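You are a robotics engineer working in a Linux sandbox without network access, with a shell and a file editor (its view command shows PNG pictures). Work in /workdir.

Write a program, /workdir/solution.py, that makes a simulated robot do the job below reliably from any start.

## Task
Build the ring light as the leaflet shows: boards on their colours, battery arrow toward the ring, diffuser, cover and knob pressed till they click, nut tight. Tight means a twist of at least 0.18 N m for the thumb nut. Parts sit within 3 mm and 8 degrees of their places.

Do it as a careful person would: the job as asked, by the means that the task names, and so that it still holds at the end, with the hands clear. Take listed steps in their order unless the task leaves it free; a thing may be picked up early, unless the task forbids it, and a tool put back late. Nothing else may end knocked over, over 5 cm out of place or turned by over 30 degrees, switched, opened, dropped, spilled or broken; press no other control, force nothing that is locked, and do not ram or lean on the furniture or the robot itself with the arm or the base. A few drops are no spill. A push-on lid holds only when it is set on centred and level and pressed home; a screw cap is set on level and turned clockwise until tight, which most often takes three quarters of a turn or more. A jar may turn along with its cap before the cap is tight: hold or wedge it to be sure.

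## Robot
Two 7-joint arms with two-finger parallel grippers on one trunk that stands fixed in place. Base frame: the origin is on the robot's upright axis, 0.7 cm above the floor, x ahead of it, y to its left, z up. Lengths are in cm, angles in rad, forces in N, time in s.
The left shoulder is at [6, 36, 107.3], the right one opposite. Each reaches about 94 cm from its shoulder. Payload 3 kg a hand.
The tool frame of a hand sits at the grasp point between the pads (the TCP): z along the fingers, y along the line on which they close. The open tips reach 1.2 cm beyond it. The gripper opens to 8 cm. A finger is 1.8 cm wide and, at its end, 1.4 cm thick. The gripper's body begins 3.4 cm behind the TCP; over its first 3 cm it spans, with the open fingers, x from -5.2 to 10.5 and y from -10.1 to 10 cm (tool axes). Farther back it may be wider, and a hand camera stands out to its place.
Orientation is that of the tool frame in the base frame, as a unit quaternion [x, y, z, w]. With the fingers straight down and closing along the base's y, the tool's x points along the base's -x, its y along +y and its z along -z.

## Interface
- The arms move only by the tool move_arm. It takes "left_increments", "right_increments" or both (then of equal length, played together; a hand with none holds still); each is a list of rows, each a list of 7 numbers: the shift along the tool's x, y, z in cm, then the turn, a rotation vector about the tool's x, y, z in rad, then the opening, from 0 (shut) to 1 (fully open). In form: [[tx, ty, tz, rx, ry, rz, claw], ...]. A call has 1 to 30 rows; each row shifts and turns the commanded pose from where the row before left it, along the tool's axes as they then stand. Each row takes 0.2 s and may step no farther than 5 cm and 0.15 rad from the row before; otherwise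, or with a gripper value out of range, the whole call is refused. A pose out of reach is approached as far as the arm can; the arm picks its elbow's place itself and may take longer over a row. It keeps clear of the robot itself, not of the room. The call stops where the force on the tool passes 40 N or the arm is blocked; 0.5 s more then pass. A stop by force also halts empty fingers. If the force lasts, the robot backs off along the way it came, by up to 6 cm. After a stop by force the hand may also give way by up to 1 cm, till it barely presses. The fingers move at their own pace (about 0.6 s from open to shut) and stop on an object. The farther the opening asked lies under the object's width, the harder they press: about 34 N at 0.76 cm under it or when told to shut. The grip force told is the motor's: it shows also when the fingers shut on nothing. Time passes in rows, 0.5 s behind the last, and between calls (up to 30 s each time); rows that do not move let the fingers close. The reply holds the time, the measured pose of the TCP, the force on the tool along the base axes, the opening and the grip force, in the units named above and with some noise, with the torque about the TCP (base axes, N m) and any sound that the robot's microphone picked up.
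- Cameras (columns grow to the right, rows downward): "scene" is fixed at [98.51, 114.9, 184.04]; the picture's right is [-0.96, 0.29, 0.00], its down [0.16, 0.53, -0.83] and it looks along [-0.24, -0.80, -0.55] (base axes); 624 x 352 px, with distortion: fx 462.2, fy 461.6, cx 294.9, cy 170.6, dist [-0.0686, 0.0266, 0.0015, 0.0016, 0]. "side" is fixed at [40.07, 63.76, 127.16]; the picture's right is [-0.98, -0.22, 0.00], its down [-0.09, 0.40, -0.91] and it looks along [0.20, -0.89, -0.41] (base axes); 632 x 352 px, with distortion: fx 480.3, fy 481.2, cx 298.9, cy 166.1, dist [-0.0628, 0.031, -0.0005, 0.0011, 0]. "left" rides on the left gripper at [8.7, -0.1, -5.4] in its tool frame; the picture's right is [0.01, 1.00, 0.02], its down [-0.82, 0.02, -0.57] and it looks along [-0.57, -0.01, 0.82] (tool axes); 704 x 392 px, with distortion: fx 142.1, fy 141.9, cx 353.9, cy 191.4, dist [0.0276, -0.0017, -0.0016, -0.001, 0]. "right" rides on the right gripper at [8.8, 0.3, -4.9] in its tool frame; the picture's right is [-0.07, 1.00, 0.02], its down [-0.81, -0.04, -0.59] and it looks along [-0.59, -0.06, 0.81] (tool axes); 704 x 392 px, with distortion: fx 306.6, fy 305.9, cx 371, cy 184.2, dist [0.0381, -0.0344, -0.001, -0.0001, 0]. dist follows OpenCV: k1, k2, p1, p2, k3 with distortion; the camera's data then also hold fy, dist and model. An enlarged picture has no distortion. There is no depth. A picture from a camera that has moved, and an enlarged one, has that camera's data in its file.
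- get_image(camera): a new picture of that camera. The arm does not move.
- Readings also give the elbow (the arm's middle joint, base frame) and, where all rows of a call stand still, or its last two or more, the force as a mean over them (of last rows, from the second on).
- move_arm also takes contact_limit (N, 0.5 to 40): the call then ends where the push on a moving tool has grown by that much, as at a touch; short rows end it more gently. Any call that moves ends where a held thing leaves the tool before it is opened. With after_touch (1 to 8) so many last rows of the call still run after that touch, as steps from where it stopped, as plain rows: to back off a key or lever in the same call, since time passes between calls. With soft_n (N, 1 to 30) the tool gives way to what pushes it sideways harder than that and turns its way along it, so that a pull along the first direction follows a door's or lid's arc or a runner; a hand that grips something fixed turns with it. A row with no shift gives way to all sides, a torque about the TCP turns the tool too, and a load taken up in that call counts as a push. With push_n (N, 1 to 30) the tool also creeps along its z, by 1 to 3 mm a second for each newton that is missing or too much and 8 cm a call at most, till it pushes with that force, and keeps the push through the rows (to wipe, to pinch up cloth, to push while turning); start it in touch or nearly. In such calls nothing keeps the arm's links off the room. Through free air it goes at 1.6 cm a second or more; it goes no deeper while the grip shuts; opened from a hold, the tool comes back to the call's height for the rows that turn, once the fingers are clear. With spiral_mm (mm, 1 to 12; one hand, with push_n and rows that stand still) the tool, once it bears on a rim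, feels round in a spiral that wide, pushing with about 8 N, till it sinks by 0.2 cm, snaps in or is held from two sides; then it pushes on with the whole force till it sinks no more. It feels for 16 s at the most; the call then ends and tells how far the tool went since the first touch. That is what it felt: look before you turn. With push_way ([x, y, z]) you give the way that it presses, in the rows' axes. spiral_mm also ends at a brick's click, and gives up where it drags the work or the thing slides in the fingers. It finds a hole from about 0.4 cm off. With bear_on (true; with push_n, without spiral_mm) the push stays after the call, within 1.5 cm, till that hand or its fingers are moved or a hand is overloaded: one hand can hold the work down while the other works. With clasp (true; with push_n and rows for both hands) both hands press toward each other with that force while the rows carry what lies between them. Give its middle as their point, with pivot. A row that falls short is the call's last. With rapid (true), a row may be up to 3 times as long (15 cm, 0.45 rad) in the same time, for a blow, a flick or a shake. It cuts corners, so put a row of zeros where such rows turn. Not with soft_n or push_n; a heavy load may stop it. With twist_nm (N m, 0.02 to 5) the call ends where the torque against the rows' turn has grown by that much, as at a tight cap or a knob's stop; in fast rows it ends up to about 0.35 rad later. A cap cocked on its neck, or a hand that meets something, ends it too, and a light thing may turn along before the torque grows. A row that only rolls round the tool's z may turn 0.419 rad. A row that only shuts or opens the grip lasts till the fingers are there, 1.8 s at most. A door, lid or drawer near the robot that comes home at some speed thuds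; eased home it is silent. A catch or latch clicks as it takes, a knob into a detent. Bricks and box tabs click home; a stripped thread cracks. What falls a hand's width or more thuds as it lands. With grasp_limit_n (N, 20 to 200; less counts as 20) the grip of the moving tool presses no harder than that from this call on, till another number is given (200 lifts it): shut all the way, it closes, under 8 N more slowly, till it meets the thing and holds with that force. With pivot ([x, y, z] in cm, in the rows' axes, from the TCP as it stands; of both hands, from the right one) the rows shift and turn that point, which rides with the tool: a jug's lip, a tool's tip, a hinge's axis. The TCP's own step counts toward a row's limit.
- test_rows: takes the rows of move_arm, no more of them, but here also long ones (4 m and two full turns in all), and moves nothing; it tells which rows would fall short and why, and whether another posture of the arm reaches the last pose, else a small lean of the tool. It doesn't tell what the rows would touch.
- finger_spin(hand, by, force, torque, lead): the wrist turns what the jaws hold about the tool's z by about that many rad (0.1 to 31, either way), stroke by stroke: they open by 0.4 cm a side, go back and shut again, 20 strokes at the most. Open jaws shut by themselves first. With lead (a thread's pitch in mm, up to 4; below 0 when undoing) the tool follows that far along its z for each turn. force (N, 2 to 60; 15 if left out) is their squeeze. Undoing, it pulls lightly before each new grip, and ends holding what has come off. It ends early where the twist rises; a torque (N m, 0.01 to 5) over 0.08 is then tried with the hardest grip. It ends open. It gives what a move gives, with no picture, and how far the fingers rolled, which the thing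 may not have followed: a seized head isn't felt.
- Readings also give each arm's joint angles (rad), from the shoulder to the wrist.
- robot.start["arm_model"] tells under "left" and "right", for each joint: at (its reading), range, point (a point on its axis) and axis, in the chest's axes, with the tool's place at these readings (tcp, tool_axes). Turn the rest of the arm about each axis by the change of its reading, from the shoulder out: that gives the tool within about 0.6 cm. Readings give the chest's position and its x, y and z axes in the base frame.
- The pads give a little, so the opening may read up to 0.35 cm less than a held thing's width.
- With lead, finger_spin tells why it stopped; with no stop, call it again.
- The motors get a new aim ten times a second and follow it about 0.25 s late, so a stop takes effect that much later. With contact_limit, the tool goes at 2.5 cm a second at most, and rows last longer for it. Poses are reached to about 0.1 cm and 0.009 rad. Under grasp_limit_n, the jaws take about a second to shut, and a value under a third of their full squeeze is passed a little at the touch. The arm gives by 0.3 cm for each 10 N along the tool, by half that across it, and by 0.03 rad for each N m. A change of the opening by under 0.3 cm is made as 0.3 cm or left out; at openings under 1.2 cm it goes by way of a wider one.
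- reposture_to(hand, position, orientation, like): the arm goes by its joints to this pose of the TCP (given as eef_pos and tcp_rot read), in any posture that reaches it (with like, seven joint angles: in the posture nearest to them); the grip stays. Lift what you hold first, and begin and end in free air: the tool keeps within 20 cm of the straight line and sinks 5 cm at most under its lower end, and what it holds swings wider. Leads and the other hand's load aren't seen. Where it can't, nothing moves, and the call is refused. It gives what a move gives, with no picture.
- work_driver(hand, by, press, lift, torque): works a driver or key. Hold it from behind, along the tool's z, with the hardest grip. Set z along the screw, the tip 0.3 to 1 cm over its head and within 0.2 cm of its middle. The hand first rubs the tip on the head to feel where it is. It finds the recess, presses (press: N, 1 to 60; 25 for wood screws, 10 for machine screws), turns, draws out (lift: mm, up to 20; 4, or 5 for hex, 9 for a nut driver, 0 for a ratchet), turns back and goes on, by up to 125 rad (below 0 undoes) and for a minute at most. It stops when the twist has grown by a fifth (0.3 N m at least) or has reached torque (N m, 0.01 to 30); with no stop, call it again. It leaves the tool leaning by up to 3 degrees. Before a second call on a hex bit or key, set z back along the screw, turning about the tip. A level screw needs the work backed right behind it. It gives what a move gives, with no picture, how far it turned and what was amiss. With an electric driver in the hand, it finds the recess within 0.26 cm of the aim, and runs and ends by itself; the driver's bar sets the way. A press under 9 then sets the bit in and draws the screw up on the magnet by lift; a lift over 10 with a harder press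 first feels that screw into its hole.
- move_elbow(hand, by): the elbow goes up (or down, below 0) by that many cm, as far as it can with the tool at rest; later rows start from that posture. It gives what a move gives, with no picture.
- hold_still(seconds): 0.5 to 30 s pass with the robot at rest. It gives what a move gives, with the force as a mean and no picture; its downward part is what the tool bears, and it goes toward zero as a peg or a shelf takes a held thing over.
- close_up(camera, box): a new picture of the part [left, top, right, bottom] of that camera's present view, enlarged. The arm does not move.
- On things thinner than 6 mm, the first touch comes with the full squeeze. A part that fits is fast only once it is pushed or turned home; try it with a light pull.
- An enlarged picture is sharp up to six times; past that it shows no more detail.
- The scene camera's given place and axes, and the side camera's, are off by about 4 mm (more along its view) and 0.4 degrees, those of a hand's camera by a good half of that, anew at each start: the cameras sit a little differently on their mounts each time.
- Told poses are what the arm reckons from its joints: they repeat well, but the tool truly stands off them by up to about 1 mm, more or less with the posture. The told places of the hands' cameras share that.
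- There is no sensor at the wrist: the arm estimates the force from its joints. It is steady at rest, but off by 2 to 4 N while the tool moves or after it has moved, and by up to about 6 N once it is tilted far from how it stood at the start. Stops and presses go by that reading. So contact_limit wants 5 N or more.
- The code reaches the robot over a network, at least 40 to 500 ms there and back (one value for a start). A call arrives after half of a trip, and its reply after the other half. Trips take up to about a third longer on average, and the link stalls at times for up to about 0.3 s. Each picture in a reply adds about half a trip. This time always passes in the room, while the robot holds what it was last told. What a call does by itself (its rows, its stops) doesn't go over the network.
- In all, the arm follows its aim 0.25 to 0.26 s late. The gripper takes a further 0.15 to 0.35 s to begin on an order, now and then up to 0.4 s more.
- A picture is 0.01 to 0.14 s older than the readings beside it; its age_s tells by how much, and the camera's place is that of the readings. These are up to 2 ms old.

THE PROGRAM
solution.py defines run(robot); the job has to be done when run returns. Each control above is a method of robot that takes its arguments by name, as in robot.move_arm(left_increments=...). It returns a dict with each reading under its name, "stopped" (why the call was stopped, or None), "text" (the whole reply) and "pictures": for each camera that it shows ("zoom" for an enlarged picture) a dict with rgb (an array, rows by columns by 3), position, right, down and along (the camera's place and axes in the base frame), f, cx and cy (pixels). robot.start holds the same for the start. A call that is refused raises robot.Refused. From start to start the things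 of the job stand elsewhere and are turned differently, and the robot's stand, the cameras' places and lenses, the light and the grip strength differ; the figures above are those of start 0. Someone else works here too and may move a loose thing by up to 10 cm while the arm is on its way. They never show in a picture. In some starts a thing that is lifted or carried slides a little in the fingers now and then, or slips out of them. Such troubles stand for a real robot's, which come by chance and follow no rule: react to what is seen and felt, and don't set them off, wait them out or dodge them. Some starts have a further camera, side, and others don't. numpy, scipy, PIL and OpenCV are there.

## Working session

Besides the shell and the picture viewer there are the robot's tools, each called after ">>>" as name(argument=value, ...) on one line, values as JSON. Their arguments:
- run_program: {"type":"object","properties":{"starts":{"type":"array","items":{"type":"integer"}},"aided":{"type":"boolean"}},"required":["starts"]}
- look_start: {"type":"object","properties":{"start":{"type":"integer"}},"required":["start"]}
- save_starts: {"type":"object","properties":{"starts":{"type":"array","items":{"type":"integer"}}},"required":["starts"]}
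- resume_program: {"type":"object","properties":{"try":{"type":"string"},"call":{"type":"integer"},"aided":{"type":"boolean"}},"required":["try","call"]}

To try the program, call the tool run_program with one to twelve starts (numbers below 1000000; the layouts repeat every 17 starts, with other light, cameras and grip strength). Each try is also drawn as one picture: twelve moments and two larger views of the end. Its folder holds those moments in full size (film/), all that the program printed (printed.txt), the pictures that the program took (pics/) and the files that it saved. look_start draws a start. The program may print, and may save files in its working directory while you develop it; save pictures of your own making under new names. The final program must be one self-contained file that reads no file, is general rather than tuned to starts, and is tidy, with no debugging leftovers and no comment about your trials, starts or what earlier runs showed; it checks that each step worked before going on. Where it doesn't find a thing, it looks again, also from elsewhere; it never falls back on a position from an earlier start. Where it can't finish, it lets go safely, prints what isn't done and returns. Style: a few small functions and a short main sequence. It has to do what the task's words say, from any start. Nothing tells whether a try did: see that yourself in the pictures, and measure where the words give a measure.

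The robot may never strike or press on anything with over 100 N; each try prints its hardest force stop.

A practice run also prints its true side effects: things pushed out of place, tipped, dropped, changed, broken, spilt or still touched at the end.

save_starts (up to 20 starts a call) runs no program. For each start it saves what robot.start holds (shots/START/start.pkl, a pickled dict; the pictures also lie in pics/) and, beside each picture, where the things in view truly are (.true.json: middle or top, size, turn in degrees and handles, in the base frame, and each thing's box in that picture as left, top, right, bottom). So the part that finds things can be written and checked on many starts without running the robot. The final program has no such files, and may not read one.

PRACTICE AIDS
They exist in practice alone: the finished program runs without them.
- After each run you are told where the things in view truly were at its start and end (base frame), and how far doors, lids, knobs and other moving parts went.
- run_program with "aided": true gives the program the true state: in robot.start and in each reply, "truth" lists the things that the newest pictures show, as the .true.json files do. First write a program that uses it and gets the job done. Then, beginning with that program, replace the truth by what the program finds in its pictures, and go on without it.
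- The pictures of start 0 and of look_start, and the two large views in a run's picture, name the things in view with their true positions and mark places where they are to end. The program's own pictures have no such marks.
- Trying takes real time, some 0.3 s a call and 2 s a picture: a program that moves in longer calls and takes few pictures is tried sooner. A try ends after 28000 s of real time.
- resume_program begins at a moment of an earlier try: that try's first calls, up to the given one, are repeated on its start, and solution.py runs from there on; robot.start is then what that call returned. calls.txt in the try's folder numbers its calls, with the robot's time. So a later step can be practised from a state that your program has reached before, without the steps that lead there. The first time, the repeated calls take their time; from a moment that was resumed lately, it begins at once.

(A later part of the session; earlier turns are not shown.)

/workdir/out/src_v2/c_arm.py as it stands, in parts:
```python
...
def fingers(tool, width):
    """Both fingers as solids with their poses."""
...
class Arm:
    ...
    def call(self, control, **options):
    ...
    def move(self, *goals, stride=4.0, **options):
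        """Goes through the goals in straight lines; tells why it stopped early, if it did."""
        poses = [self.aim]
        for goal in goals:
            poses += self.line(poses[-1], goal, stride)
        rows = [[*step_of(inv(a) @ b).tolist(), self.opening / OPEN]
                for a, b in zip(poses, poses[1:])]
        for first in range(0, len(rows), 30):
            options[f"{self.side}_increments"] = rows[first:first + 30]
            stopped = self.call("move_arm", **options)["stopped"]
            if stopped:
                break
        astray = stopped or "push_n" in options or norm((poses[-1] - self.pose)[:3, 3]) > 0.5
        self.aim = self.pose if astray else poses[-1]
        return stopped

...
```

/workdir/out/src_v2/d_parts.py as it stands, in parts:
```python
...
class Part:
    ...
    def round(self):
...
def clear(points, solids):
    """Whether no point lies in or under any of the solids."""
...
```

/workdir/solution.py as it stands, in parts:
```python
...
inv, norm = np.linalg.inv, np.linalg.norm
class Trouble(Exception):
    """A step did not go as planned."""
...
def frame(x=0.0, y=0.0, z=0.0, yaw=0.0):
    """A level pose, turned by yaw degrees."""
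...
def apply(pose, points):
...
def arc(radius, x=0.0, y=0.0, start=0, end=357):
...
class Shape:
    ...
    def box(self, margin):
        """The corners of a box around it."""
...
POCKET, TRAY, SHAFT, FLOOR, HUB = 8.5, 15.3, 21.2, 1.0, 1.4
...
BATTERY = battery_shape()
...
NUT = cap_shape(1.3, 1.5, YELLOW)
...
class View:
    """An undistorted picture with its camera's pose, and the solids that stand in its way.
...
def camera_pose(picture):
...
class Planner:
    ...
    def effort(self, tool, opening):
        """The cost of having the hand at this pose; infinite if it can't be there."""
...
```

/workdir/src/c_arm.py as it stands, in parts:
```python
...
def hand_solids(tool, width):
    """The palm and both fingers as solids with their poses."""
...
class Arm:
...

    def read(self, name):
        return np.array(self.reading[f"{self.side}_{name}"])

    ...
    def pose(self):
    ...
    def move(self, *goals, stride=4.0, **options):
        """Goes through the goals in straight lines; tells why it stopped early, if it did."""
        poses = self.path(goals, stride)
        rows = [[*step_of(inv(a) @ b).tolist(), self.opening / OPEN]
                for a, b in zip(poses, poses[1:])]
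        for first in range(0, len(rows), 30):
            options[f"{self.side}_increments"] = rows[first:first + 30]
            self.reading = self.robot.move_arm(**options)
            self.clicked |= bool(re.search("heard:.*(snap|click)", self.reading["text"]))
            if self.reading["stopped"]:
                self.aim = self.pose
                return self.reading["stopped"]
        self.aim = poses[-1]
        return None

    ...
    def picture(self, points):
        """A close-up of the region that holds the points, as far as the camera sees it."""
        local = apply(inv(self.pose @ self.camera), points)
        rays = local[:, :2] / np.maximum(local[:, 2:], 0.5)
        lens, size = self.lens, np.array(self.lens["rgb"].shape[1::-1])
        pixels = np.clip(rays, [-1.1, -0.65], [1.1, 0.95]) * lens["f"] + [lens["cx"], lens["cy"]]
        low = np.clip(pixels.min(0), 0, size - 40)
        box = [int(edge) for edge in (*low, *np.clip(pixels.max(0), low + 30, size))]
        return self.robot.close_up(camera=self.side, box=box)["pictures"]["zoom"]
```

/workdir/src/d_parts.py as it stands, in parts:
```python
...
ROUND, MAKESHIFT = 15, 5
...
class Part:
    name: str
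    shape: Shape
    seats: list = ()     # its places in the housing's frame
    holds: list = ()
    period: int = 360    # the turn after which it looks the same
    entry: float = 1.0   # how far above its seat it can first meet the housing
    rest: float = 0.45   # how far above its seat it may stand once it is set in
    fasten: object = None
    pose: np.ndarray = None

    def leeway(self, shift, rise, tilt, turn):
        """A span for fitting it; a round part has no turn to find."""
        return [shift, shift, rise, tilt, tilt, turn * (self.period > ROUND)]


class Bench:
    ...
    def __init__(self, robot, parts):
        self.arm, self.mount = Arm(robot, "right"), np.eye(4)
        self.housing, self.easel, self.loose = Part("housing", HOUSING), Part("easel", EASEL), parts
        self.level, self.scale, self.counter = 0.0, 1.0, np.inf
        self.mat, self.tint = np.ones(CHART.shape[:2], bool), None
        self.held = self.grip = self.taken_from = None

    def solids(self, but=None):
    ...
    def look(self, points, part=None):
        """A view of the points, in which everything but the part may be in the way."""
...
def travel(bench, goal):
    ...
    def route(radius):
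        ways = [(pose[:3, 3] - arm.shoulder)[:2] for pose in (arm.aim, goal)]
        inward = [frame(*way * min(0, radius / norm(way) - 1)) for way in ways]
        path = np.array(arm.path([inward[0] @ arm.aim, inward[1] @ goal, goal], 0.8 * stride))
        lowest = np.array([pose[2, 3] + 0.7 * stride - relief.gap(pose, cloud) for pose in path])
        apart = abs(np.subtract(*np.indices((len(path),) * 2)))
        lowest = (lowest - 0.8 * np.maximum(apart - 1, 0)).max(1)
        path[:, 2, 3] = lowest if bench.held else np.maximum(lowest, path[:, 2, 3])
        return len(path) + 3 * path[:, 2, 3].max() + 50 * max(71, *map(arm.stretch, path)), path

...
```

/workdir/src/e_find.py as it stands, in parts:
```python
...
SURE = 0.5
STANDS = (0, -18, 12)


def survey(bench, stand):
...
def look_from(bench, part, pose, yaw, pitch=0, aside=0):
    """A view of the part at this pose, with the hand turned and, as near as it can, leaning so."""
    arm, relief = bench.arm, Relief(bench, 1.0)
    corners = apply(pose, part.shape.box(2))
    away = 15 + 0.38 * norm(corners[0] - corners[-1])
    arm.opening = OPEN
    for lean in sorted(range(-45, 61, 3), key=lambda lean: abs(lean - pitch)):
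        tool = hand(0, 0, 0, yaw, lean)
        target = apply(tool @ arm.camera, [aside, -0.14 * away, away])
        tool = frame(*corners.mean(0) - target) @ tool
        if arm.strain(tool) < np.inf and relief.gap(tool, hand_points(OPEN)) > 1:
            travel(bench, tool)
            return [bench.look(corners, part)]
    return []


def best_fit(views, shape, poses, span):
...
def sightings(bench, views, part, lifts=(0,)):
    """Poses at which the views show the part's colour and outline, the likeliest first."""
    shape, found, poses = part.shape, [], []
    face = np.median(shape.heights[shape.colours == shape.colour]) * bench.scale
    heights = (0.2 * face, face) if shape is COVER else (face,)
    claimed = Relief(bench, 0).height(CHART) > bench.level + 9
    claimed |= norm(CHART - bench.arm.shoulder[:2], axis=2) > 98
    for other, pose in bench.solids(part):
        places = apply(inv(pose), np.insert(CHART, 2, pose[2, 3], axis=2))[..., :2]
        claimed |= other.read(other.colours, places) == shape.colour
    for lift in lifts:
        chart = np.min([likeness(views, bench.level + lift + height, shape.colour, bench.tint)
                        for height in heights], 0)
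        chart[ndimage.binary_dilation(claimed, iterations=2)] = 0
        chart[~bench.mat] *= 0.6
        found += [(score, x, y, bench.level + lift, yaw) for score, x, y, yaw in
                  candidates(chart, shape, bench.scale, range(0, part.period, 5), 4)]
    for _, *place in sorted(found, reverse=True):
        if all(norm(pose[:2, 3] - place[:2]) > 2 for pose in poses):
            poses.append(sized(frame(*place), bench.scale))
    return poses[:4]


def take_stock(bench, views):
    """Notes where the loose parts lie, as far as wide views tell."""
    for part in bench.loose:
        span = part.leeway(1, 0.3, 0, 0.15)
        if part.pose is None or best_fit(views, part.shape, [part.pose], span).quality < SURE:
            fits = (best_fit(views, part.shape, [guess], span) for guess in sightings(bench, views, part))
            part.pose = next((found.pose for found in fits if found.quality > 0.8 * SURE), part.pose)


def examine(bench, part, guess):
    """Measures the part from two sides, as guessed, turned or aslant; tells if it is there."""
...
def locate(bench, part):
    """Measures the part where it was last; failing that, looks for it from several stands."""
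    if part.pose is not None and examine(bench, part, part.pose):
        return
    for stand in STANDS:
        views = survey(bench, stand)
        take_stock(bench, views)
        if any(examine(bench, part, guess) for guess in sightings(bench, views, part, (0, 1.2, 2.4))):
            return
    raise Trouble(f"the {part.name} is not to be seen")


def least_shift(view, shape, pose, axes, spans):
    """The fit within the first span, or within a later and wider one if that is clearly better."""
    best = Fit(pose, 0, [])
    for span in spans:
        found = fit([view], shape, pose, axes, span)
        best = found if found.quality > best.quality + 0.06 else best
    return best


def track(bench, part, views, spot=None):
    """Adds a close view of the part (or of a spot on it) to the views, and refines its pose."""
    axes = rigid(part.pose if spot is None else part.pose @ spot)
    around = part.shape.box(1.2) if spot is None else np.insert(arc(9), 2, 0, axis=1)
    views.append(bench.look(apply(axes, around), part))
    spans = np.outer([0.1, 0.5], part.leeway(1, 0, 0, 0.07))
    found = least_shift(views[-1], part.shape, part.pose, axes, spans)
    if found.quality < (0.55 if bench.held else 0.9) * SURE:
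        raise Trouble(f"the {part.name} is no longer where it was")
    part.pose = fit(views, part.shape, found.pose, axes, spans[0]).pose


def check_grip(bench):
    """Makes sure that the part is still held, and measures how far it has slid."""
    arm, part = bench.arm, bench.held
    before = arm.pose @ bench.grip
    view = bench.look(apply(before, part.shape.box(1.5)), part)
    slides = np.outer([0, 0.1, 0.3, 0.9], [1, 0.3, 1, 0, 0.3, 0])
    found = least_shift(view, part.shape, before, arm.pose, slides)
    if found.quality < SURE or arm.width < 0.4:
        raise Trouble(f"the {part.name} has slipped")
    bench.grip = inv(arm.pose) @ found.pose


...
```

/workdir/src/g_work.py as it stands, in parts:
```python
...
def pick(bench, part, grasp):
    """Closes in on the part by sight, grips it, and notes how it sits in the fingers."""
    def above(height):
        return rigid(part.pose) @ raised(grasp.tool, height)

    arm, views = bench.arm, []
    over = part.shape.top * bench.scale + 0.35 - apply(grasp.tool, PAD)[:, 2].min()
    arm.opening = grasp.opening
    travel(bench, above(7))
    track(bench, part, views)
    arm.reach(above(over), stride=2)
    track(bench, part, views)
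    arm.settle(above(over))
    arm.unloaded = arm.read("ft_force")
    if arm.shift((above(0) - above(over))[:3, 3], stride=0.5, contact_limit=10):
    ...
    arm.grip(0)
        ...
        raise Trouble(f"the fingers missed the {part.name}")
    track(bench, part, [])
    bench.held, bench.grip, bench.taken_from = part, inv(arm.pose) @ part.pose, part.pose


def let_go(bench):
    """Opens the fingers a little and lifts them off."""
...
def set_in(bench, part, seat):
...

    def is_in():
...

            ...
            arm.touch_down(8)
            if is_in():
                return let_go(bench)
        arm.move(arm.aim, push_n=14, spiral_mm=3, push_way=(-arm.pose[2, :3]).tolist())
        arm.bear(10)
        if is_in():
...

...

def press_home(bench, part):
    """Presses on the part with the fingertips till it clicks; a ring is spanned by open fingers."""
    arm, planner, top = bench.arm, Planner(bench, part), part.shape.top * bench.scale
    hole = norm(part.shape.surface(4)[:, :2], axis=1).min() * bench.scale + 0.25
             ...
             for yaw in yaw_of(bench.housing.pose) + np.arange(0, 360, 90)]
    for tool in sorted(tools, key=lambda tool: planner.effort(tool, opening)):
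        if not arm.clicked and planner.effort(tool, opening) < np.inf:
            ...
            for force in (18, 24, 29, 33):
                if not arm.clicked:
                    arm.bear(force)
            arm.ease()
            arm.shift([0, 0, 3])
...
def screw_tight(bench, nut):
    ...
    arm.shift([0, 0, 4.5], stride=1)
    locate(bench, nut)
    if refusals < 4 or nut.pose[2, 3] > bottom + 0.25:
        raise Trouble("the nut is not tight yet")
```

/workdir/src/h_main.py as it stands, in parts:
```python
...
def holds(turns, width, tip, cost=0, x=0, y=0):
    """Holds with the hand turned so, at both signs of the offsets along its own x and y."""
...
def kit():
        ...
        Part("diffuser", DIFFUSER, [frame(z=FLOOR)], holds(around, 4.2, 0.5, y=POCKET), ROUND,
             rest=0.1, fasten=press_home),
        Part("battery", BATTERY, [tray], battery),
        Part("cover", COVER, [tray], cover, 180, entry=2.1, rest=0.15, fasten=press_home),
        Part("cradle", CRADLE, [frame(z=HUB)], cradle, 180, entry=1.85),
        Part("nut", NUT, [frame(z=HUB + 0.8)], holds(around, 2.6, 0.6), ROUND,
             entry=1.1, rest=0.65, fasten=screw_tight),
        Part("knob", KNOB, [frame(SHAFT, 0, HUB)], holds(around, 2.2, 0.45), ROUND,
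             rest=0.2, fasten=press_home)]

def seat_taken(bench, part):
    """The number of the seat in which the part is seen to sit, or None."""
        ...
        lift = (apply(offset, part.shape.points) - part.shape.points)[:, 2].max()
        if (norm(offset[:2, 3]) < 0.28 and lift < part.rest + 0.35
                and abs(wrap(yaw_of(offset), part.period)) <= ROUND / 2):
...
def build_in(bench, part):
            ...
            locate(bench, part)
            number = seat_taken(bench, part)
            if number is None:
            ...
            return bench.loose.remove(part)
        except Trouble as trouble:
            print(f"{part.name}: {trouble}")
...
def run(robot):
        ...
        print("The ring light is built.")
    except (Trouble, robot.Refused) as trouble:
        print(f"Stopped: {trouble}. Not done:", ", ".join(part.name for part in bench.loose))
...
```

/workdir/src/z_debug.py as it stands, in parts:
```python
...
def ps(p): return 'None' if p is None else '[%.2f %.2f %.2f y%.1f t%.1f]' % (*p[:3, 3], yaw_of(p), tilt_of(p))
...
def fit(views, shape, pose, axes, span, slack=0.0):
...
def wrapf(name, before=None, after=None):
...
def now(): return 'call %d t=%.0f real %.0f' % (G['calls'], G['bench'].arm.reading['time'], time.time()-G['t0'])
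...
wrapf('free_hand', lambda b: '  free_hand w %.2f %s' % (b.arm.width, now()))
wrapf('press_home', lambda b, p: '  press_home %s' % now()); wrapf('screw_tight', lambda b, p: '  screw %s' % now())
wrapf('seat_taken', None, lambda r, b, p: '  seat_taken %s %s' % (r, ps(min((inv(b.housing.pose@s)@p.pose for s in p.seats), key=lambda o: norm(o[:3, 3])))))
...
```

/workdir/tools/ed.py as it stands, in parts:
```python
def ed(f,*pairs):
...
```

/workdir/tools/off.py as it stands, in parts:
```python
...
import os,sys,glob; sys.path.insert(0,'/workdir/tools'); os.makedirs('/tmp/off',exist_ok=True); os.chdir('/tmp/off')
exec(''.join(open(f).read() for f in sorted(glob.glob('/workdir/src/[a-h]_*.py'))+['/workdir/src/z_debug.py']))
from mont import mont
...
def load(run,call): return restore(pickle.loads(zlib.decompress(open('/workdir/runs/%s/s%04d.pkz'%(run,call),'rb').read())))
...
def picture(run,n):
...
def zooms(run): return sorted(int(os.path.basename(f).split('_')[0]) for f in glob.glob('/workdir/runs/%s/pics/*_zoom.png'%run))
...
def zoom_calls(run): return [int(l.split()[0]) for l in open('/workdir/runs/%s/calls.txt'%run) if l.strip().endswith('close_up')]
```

View /tmp/m.png

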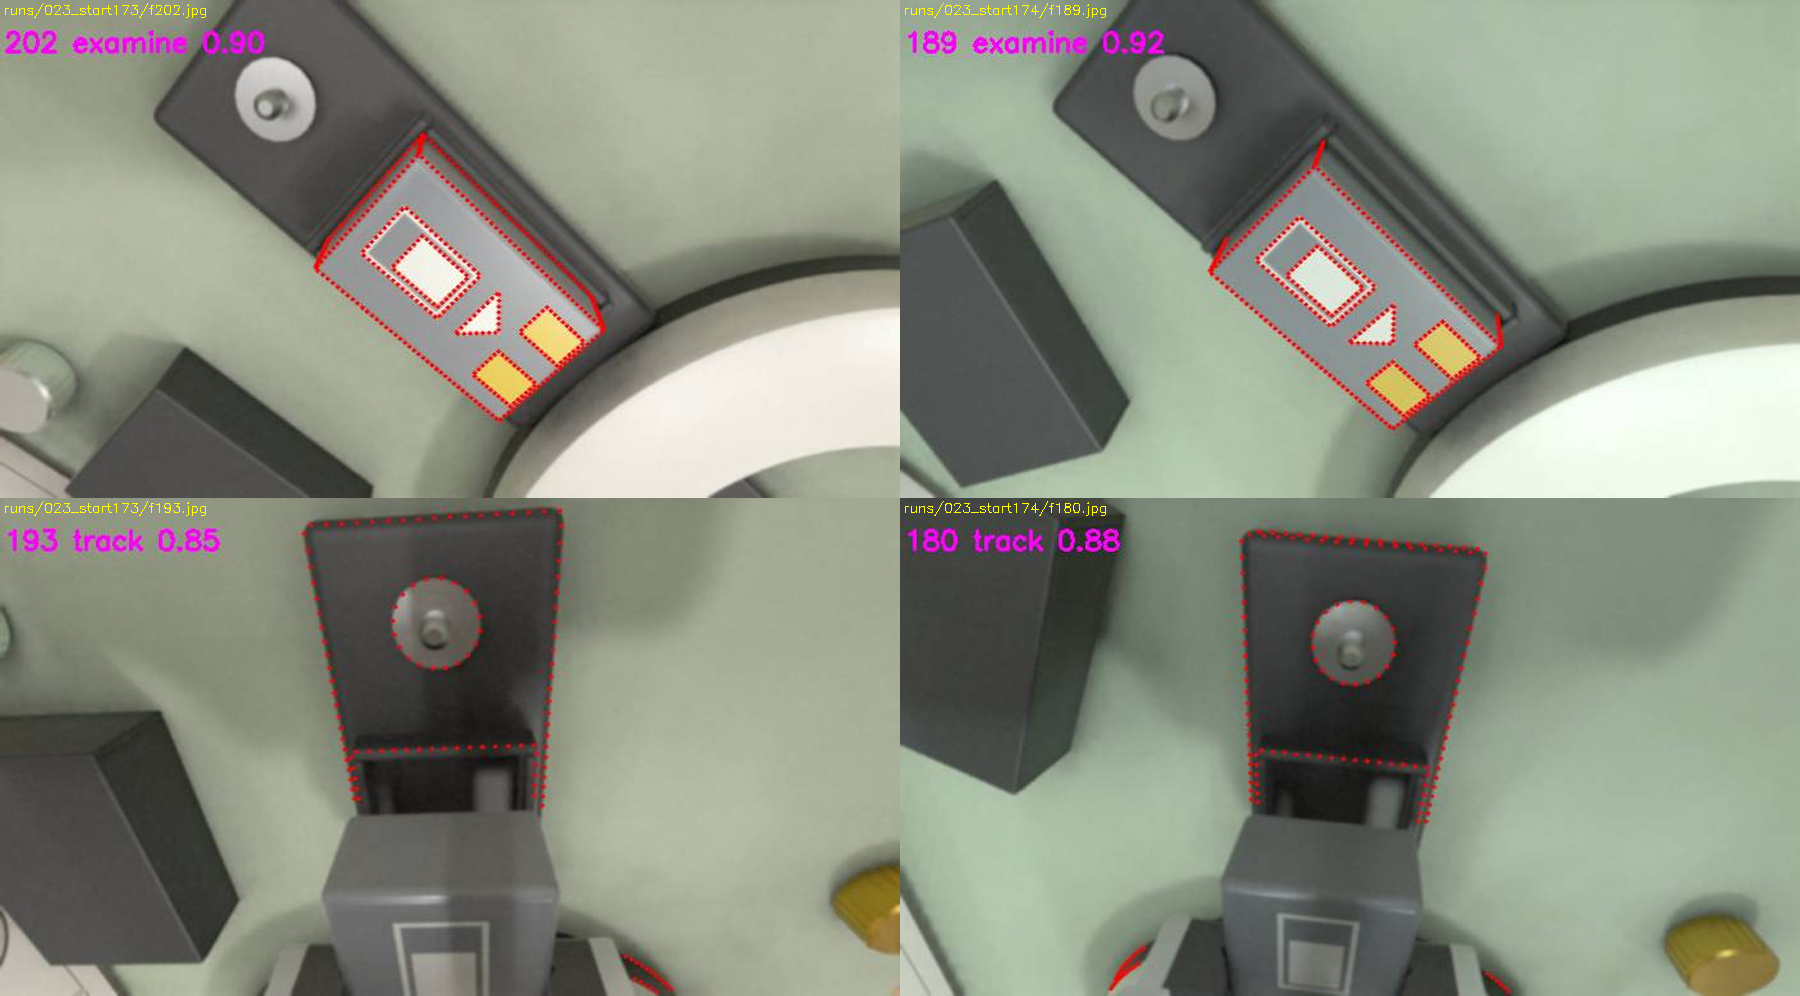

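```bash
cd /workdir && cp solution.py out/solution_023.py
PYTHONPATH=tools python3 - <<'E'
from ed import ed
ed('src/c_arm.py',
'''    def read(self, name):
''','''    def call(self, control, **arguments):
        try:
            return getattr(self.robot, control)(**arguments)
        except self.robot.Refused as refusal:
            self.aim = self.pose
            raise Trouble(refusal) from refusal

    def read(self, name):
''',
'self.robot.move_arm(**options)','self.call("move_arm", **options)',
'self.robot.close_up(camera=self.side, box=box)','self.call("close_up", camera=self.side, box=box)')
ed('src/d_parts.py',
'''    rest: float = 0.45   #''','''    rest: float = 0.1    #''',
'''        self.held = self.grip = self.taken_from = None
''','''        self.held = self.taken_from = None
        self.grip = self.seen_grip = None  # the held part's pose in the hand: true, and as it looks
''',
'pose[2, 3] + 0.7 * stride - relief.gap','pose[2, 3] + max(2, 0.7 * stride) - relief.gap')
ed('src/e_find.py',
'''    return poses[:4]
''','''    return poses


def glimpse(views, part, guess):
    """The part's best fit near a guess, in wide views."""
    return best_fit(views, part.shape, [guess], part.leeway(1, 0.4, 0, 0.15))
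''',
'''        span = part.leeway(1, 0.3, 0, 0.15)
        if part.pose is None or best_fit(views, part.shape, [part.pose], span).quality < SURE:
            fits = (best_fit(views, part.shape, [guess], span) for guess in sightings(bench, views, part))
''','''        if part.pose is None or glimpse(views, part, part.pose).quality < SURE:
            fits = (glimpse(views, part, guess) for guess in sightings(bench, views, part))
''',
'''        if any(examine(bench, part, guess) for guess in sightings(bench, views, part, (0, 1.2, 2.4))):
            return
''','''        guesses = sightings(bench, views, part, (0, 1.1, 2.2, 3.3))
        guesses[1:] = sorted(guesses[1:], key=lambda guess: -glimpse(views, part, guess).quality)
        if any(examine(bench, part, guess) for guess in guesses[:4]):
            return
''',
'''found.quality > best.quality + 0.06 else best
    return best
''','''found.quality > best.quality + 0.15 else best
    return best
''',
'''    around = part.shape.box(1.2) if spot is None else np.insert(arc(9), 2, 0, axis=1)
    views.append(bench.look(apply(axes, around), part))
''','''    around = apply(part.pose, part.shape.box(1.2) if spot is None else 1.05 * part.shape.points)
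    if spot is not None:
        around = around[norm(around - axes[:3, 3], axis=1) < 12 * bench.scale]
    views.append(bench.look(around, part))
''',
'''def check_grip(bench):
    """Makes sure that the part is still held, and measures how far it has slid."""
    arm, part = bench.arm, bench.held
    before = arm.pose @ bench.grip
''','''def check_grip(bench):
    """Makes sure that the part is still held, and measures how far it has slid."""
    arm, part = bench.arm, bench.held
    before = arm.pose @ bench.seen_grip
''',
'''    slides = np.outer([0, 0.1, 0.3, 0.9], [1, 0.3, 1, 0, 0.3, 0])
    found = least_shift(view, part.shape, before, arm.pose, slides)
''','''    found = least_shift(view, part.shape, before, arm.pose, SLIDES)
''',
'''    bench.grip = inv(arm.pose) @ found.pose
''','''    slide = inv(arm.pose) @ found.pose @ inv(bench.seen_grip)
    bench.grip, bench.seen_grip = slide @ bench.grip, slide @ bench.seen_grip
''',
'''STANDS = (0, -18, 12)
''','''STANDS = (0, -18, 12)
SLIDES = np.outer([0, 0.1, 0.3, 0.9], [1, 0.3, 1, 0, 0.3, 0])
''')
ed('src/g_work.py',
'''    track(bench, part, [])
    bench.held, bench.grip, bench.taken_from = part, inv(arm.pose) @ part.pose, part.pose
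''','''    views.clear()
    track(bench, part, views)
    bench.held, bench.grip, bench.taken_from = part, inv(arm.pose) @ part.pose, part.pose
    bench.seen_grip = inv(arm.pose) @ fit(views, part.shape, part.pose, arm.pose, SLIDES[1]).pose
''',
'''            if is_in():
                return let_go(bench)
        arm.move(''','''            if is_in():
                return let_go(bench)
            check_grip(bench)
        arm.move(''',
'''def press_home(bench, part):
    """Presses on the part with the fingertips till it clicks; a ring is spanned by open fingers."""
''','''def press(bench, part, times):
    """Presses on the part with the fingertips, harder and harder unless it clicks.

    A ring is spanned by open fingers.
    """
''',
'''key=lambda tool: planner.effort(tool, opening)):''','''key=lambda tool: planner.effort(tool, opening))[:times]:''',
'''    if not arm.clicked:
        raise Trouble(f"the {part.name} did not click")
''','''

def check_down(bench, part):
    locate(bench, part)
    if part.pose[2, 3] > (bench.housing.pose @ part.seats[0])[2, 3] + 0.28:
        raise Trouble(f"the {part.name} is not all the way down")


def push_in(bench, part):
    press(bench, part, 1)
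    check_down(bench, part)


def snap_in(bench, part):
    press(bench, part, 4)
    if not bench.arm.clicked:
        raise Trouble(f"the {part.name} did not click")
''',
'''    locate(bench, nut)
    if refusals < 4 or nut.pose[2, 3] > bottom + 0.25:
''','''    check_down(bench, nut)
    if refusals < 4:
''')
ed('src/h_main.py',
'''ROUND,
             rest=0.1, fasten=press_home),
        Part("battery", BATTERY, [tray], battery),''','''ROUND,
             fasten=snap_in),
        Part("battery", BATTERY, [tray], battery, rest=0.45, fasten=push_in),''',
'rest=0.15, fasten=press_home','rest=0.15, fasten=snap_in',
'''        Part("nut", NUT, [frame(z=HUB + 0.8)], holds(around, 2.6, 0.6), ROUND,
''','''        Part("nut", NUT, [frame(z=HUB + 0.8)], nut, ROUND,
''',
'''    return [
''','''    nut = holds(around, 2.6, 0.6) + holds(around, 2.6, 1.05, MAKESHIFT)
    return [
''',
'rest=0.2, fasten=press_home','rest=0.2, fasten=snap_in',
'part.rest + 0.35','part.rest + 0.32',
'number = seat_taken(bench, part)','number = 0 if bench.arm.clicked else seat_taken(bench, part)',
'except (Trouble, robot.Refused) as trouble','except Trouble as trouble')
ed('src/z_debug.py',
"wrapf('press_home', lambda b, p: '  press_home %s' % now())",
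"""def tz(b): return ' '.join('%s %s' % (t['name'][-6:], t['foot_top_z']) for t in b.arm.robot.get_image(camera='scene').get('truth', []) if 'housing' in t['name'] or 'pack' in t['name'])
wrapf('press', lambda b, p, n: '  press %s %s' % (tz(b) if n == 1 else '', now()), lambda r, b, p, n: '  pressed %s' % (tz(b) if n == 1 else ''))""")
E
tools/mk.sh; cat > tools/t12.py <<'E'
exec(open('/workdir/tools/off.py').read())
run='023_start179'; print(sorted(glob.glob('/workdir/runs/%s/*.pkz'%run))[-6:])
b=load(run,897); G['tag']='take_stock'; p=b.loose[0]
zc=zoom_calls(run); zs=zooms(run); print(len(zc),len(zs))
for lo,hi in ((901,911),(927,937),(953,963)):
    views=[]
    for c,n in zip(zc,zs):
        if lo<c<=hi:
            pic=picture(run,n); views.append(View(pic,b.mount,hand_solids(camera_pose(pic)@inv(b.arm.camera),8)))
    t=time.time(); gs=sightings(b,views,p,(0,1.1,2.2,3.3))
    print(len(views),[(ps(g)[:18],round(glimpse(views,p,g).quality,2)) for g in gs],time.time()-t)
E
python3 tools/t12.py | sed 's/np.float64//g'
```

```text
1380 solution.py
['/workdir/runs/023_start179/s0897.pkz', '/workdir/runs/023_start179/s0985.pkz', '/workdir/runs/023_start179/s0989.pkz', '/workdir/runs/023_start179/s1008.pkz', '/workdir/runs/023_start179/s1012.pkz', '/workdir/runs/023_start179/s1060.pkz']
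264 264Traceback (most recent call last):
  File "<stdin>", line 2, in <module>
  File "/workdir/tools/ed.py", line 2, in ed
    p='/workdir/src/'+f; s=open(p).read()
                           ~~~~^^^
FileNotFoundError: [Errno 2] No such file or directory: '/workdir/src/src/c_arm.py'
Traceback (most recent call last):
  File "/workdir/tools/t12.py", line 11, in <module>
    print(len(views),[(ps(g)[:18],round(glimpse(views,p,g).quality,2)) for g in gs],time.time()-t)
                                        ^^^^^^^
NameError: name 'glimpse' is not defined
```

```bash
cd /workdir && cat tools/ed.py; PYTHONPATH=tools python3 - <<'E'
from ed import ed
ed('c_arm.py',
'''    def read(self, name):
''','''    def call(self, control, **arguments):
        try:
            return getattr(self.robot, control)(**arguments)
        except self.robot.Refused as refusal:
            self.aim = self.pose
            raise Trouble(refusal) from refusal

    def read(self, name):
''',
'self.robot.move_arm(**options)','self.call("move_arm", **options)',
'self.robot.close_up(camera=self.side, box=box)','self.call("close_up", camera=self.side, box=box)')
ed('d_parts.py',
'''    rest: float = 0.45   #''','''    rest: float = 0.1    #''',
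'''        self.held = self.grip = self.taken_from = None
''','''        self.held = self.taken_from = None
        self.grip = self.seen_grip = None  # the held part's pose in the hand: true, and as it looks
''',
'pose[2, 3] + 0.7 * stride - relief.gap','pose[2, 3] + max(2, 0.7 * stride) - relief.gap')
ed('e_find.py',
'''    return poses[:4]
''','''    return poses


def glimpse(views, part, guess):
    """The part's best fit near a guess, in wide views."""
    return best_fit(views, part.shape, [guess], part.leeway(1, 0.4, 0, 0.15))
''',
'''        span = part.leeway(1, 0.3, 0, 0.15)
        if part.pose is None or best_fit(views, part.shape, [part.pose], span).quality < SURE:
            fits = (best_fit(views, part.shape, [guess], span) for guess in sightings(bench, views, part))
''','''        if part.pose is None or glimpse(views, part, part.pose).quality < SURE:
            fits = (glimpse(views, part, guess) for guess in sightings(bench, views, part))
''',
'''        if any(examine(bench, part, guess) for guess in sightings(bench, views, part, (0, 1.2, 2.4))):
            return
''','''        guesses = sightings(bench, views, part, (0, 1.1, 2.2, 3.3))
        guesses[1:] = sorted(guesses[1:], key=lambda guess: -glimpse(views, part, guess).quality)
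        if any(examine(bench, part, guess) for guess in guesses[:4]):
            return
''',
'''found.quality > best.quality + 0.06 else best
    return best
''','''found.quality > best.quality + 0.15 else best
    return best
''',
'''    around = part.shape.box(1.2) if spot is None else np.insert(arc(9), 2, 0, axis=1)
    views.append(bench.look(apply(axes, around), part))
''','''    around = apply(part.pose, part.shape.box(1.2) if spot is None else 1.05 * part.shape.points)
    if spot is not None:
        around = around[norm(around - axes[:3, 3], axis=1) < 12 * bench.scale]
    views.append(bench.look(around, part))
''',
'''    before = arm.pose @ bench.grip
''','''    before = arm.pose @ bench.seen_grip
''',
'''    slides = np.outer([0, 0.1, 0.3, 0.9], [1, 0.3, 1, 0, 0.3, 0])
    found = least_shift(view, part.shape, before, arm.pose, slides)
''','''    found = least_shift(view, part.shape, before, arm.pose, SLIDES)
''',
'''    bench.grip = inv(arm.pose) @ found.pose
''','''    slide = inv(arm.pose) @ found.pose @ inv(bench.seen_grip)
    bench.grip, bench.seen_grip = slide @ bench.grip, slide @ bench.seen_grip
''',
'''STANDS = (0, -18, 12)
''','''STANDS = (0, -18, 12)
SLIDES = np.outer([0, 0.1, 0.3, 0.9], [1, 0.3, 1, 0, 0.3, 0])
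''')
ed('g_work.py',
'''    track(bench, part, [])
    bench.held, bench.grip, bench.taken_from = part, inv(arm.pose) @ part.pose, part.pose
''','''    views.clear()
    track(bench, part, views)
    bench.held, bench.grip, bench.taken_from = part, inv(arm.pose) @ part.pose, part.pose
    bench.seen_grip = inv(arm.pose) @ fit(views, part.shape, part.pose, arm.pose, SLIDES[1]).pose
''',
'''            if is_in():
                return let_go(bench)
        arm.move(''','''            if is_in():
                return let_go(bench)
            check_grip(bench)
        arm.move(''',
'''def press_home(bench, part):
    """Presses on the part with the fingertips till it clicks; a ring is spanned by open fingers."""
''','''def press(bench, part, times):
    """Presses on the part with the fingertips, harder and harder unless it clicks.

    A ring is spanned by open fingers.
    """
''',
'''key=lambda tool: planner.effort(tool, opening)):''','''key=lambda tool: planner.effort(tool, opening))[:times]:''',
'''    if not arm.clicked:
        raise Trouble(f"the {part.name} did not click")
''','''

def check_down(bench, part):
    locate(bench, part)
    if part.pose[2, 3] > (bench.housing.pose @ part.seats[0])[2, 3] + 0.28:
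        raise Trouble(f"the {part.name} is not all the way down")


def push_in(bench, part):
    press(bench, part, 1)
    check_down(bench, part)


def snap_in(bench, part):
    press(bench, part, 4)
    if not bench.arm.clicked:
        raise Trouble(f"the {part.name} did not click")
''',
'''    locate(bench, nut)
    if refusals < 4 or nut.pose[2, 3] > bottom + 0.25:
''','''    check_down(bench, nut)
    if refusals < 4:
''')
ed('h_main.py',
'''ROUND,
             rest=0.1, fasten=press_home),
        Part("battery", BATTERY, [tray], battery),''','''ROUND,
             fasten=snap_in),
        Part("battery", BATTERY, [tray], battery, rest=0.45, fasten=push_in),''',
'rest=0.15, fasten=press_home','rest=0.15, fasten=snap_in',
'''        Part("nut", NUT, [frame(z=HUB + 0.8)], holds(around, 2.6, 0.6), ROUND,
''','''        Part("nut", NUT, [frame(z=HUB + 0.8)], nut, ROUND,
''',
'''    return [
        *[''','''    nut = holds(around, 2.6, 0.6) + holds(around, 2.6, 1.05, MAKESHIFT)
    return [
        *[''',
'rest=0.2, fasten=press_home','rest=0.2, fasten=snap_in',
'part.rest + 0.35','part.rest + 0.32',
'number = seat_taken(bench, part)','number = 0 if bench.arm.clicked else seat_taken(bench, part)',
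'except (Trouble, robot.Refused) as trouble','except Trouble as trouble')
ed('z_debug.py',
"wrapf('press_home', lambda b, p: '  press_home %s' % now())",
"""def tz(b): return ' '.join('%s %s' % (t['name'][-6:], t['foot_top_z']) for t in b.arm.robot.get_image(camera='right').get('truth', []) if 'housing' in t['name'] or 'pack' in t['name'])
wrapf('press', lambda b, p, n: '  press %s %s' % (tz(b) if n == 1 else '', now()), lambda r, b, p, n: '  pressed %s' % (tz(b) if n == 1 else ''))""")
E
tools/mk.sh; python3 tools/t12.py | sed 's/np.float64//g'
```

```text
def ed(f,*pairs):
    p='/workdir/src/'+f; s=open(p).read()
    for a,b in zip(pairs[::2],pairs[1::2]):
        assert s.count(a)==1,(f,s.count(a),a)
        s=s.replace(a,b)
    open(p,'w').write(s)
1420 solution.py
['/workdir/runs/023_start179/s0897.pkz', '/workdir/runs/023_start179/s0985.pkz', '/workdir/runs/023_start179/s0989.pkz', '/workdir/runs/023_start179/s1008.pkz', '/workdir/runs/023_start179/s1012.pkz', '/workdir/runs/023_start179/s1060.pkz']
264 264
5 [('[76.00 -7.75 79.14', (0.5)), ('[102.50 -34.50 79.', (0.36)), ('[88.75 -32.50 78.0', (0.32)), ('[86.75 3.50 78.04 ', (0.39)), ('[88.75 -29.00 76.9', (0.29)), ('[77.00 -12.75 79.1', (0.42)), ('[87.50 -11.75 78.0', (0.38)), ('[87.00 -3.00 78.04', (0.31)), ('[88.50 -24.75 76.9', (0.37)), ('[88.25 -20.50 76.9', (0.27)), ('[79.25 -33.25 75.8', (0.54)), ('[81.25 -4.50 75.84', (0.22)), ('[83.25 -9.00 75.84', (0.22))] 2.893921375274658
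5 [('[102.50 -34.75 79.', (0.35)), ('[86.75 3.75 78.04 ', (0.4)), ('[75.75 -7.75 79.14', (0.45)), ('[88.75 -32.75 78.0', (0.34)), ('[87.25 -7.25 78.04', (0.39)), ('[87.50 -12.25 78.0', (0.42)), ('[73.50 -6.25 79.14', (0.35)), ('[89.00 -29.00 76.9', (0.33)), ('[88.75 -24.75 76.9', (0.33)), ('[88.50 -20.50 76.9', (0.36)), ('[78.75 -2.00 75.84', (0.21)), ('[81.25 -4.50 75.84', (0.16)), ('[79.25 -33.25 75.8', (0.54))] 1.9828534126281738
5 [('[75.75 -7.75 79.14', (0.45)), ('[88.50 -32.25 78.0', (0.27)), ('[102.50 -35.00 79.', (0.27)), ('[88.00 -21.00 78.0', (0.29)), ('[86.50 4.25 78.04 ', (0.38)), ('[88.50 -28.50 78.0', (0.35)), ('[87.00 1.00 76.94 ', (0.37)), ('[88.00 -16.25 76.9', (0.37)), ('[77.00 -12.75 79.1', (0.32)), ('[81.25 -4.50 75.84', (0.21)), ('[55.50 -69.75 75.8', (0.15)), ('[83.25 -9.00 75.84', (0.22)), ('[79.25 -33.25 75.8', (0.55))] 2.7080163955688477
```

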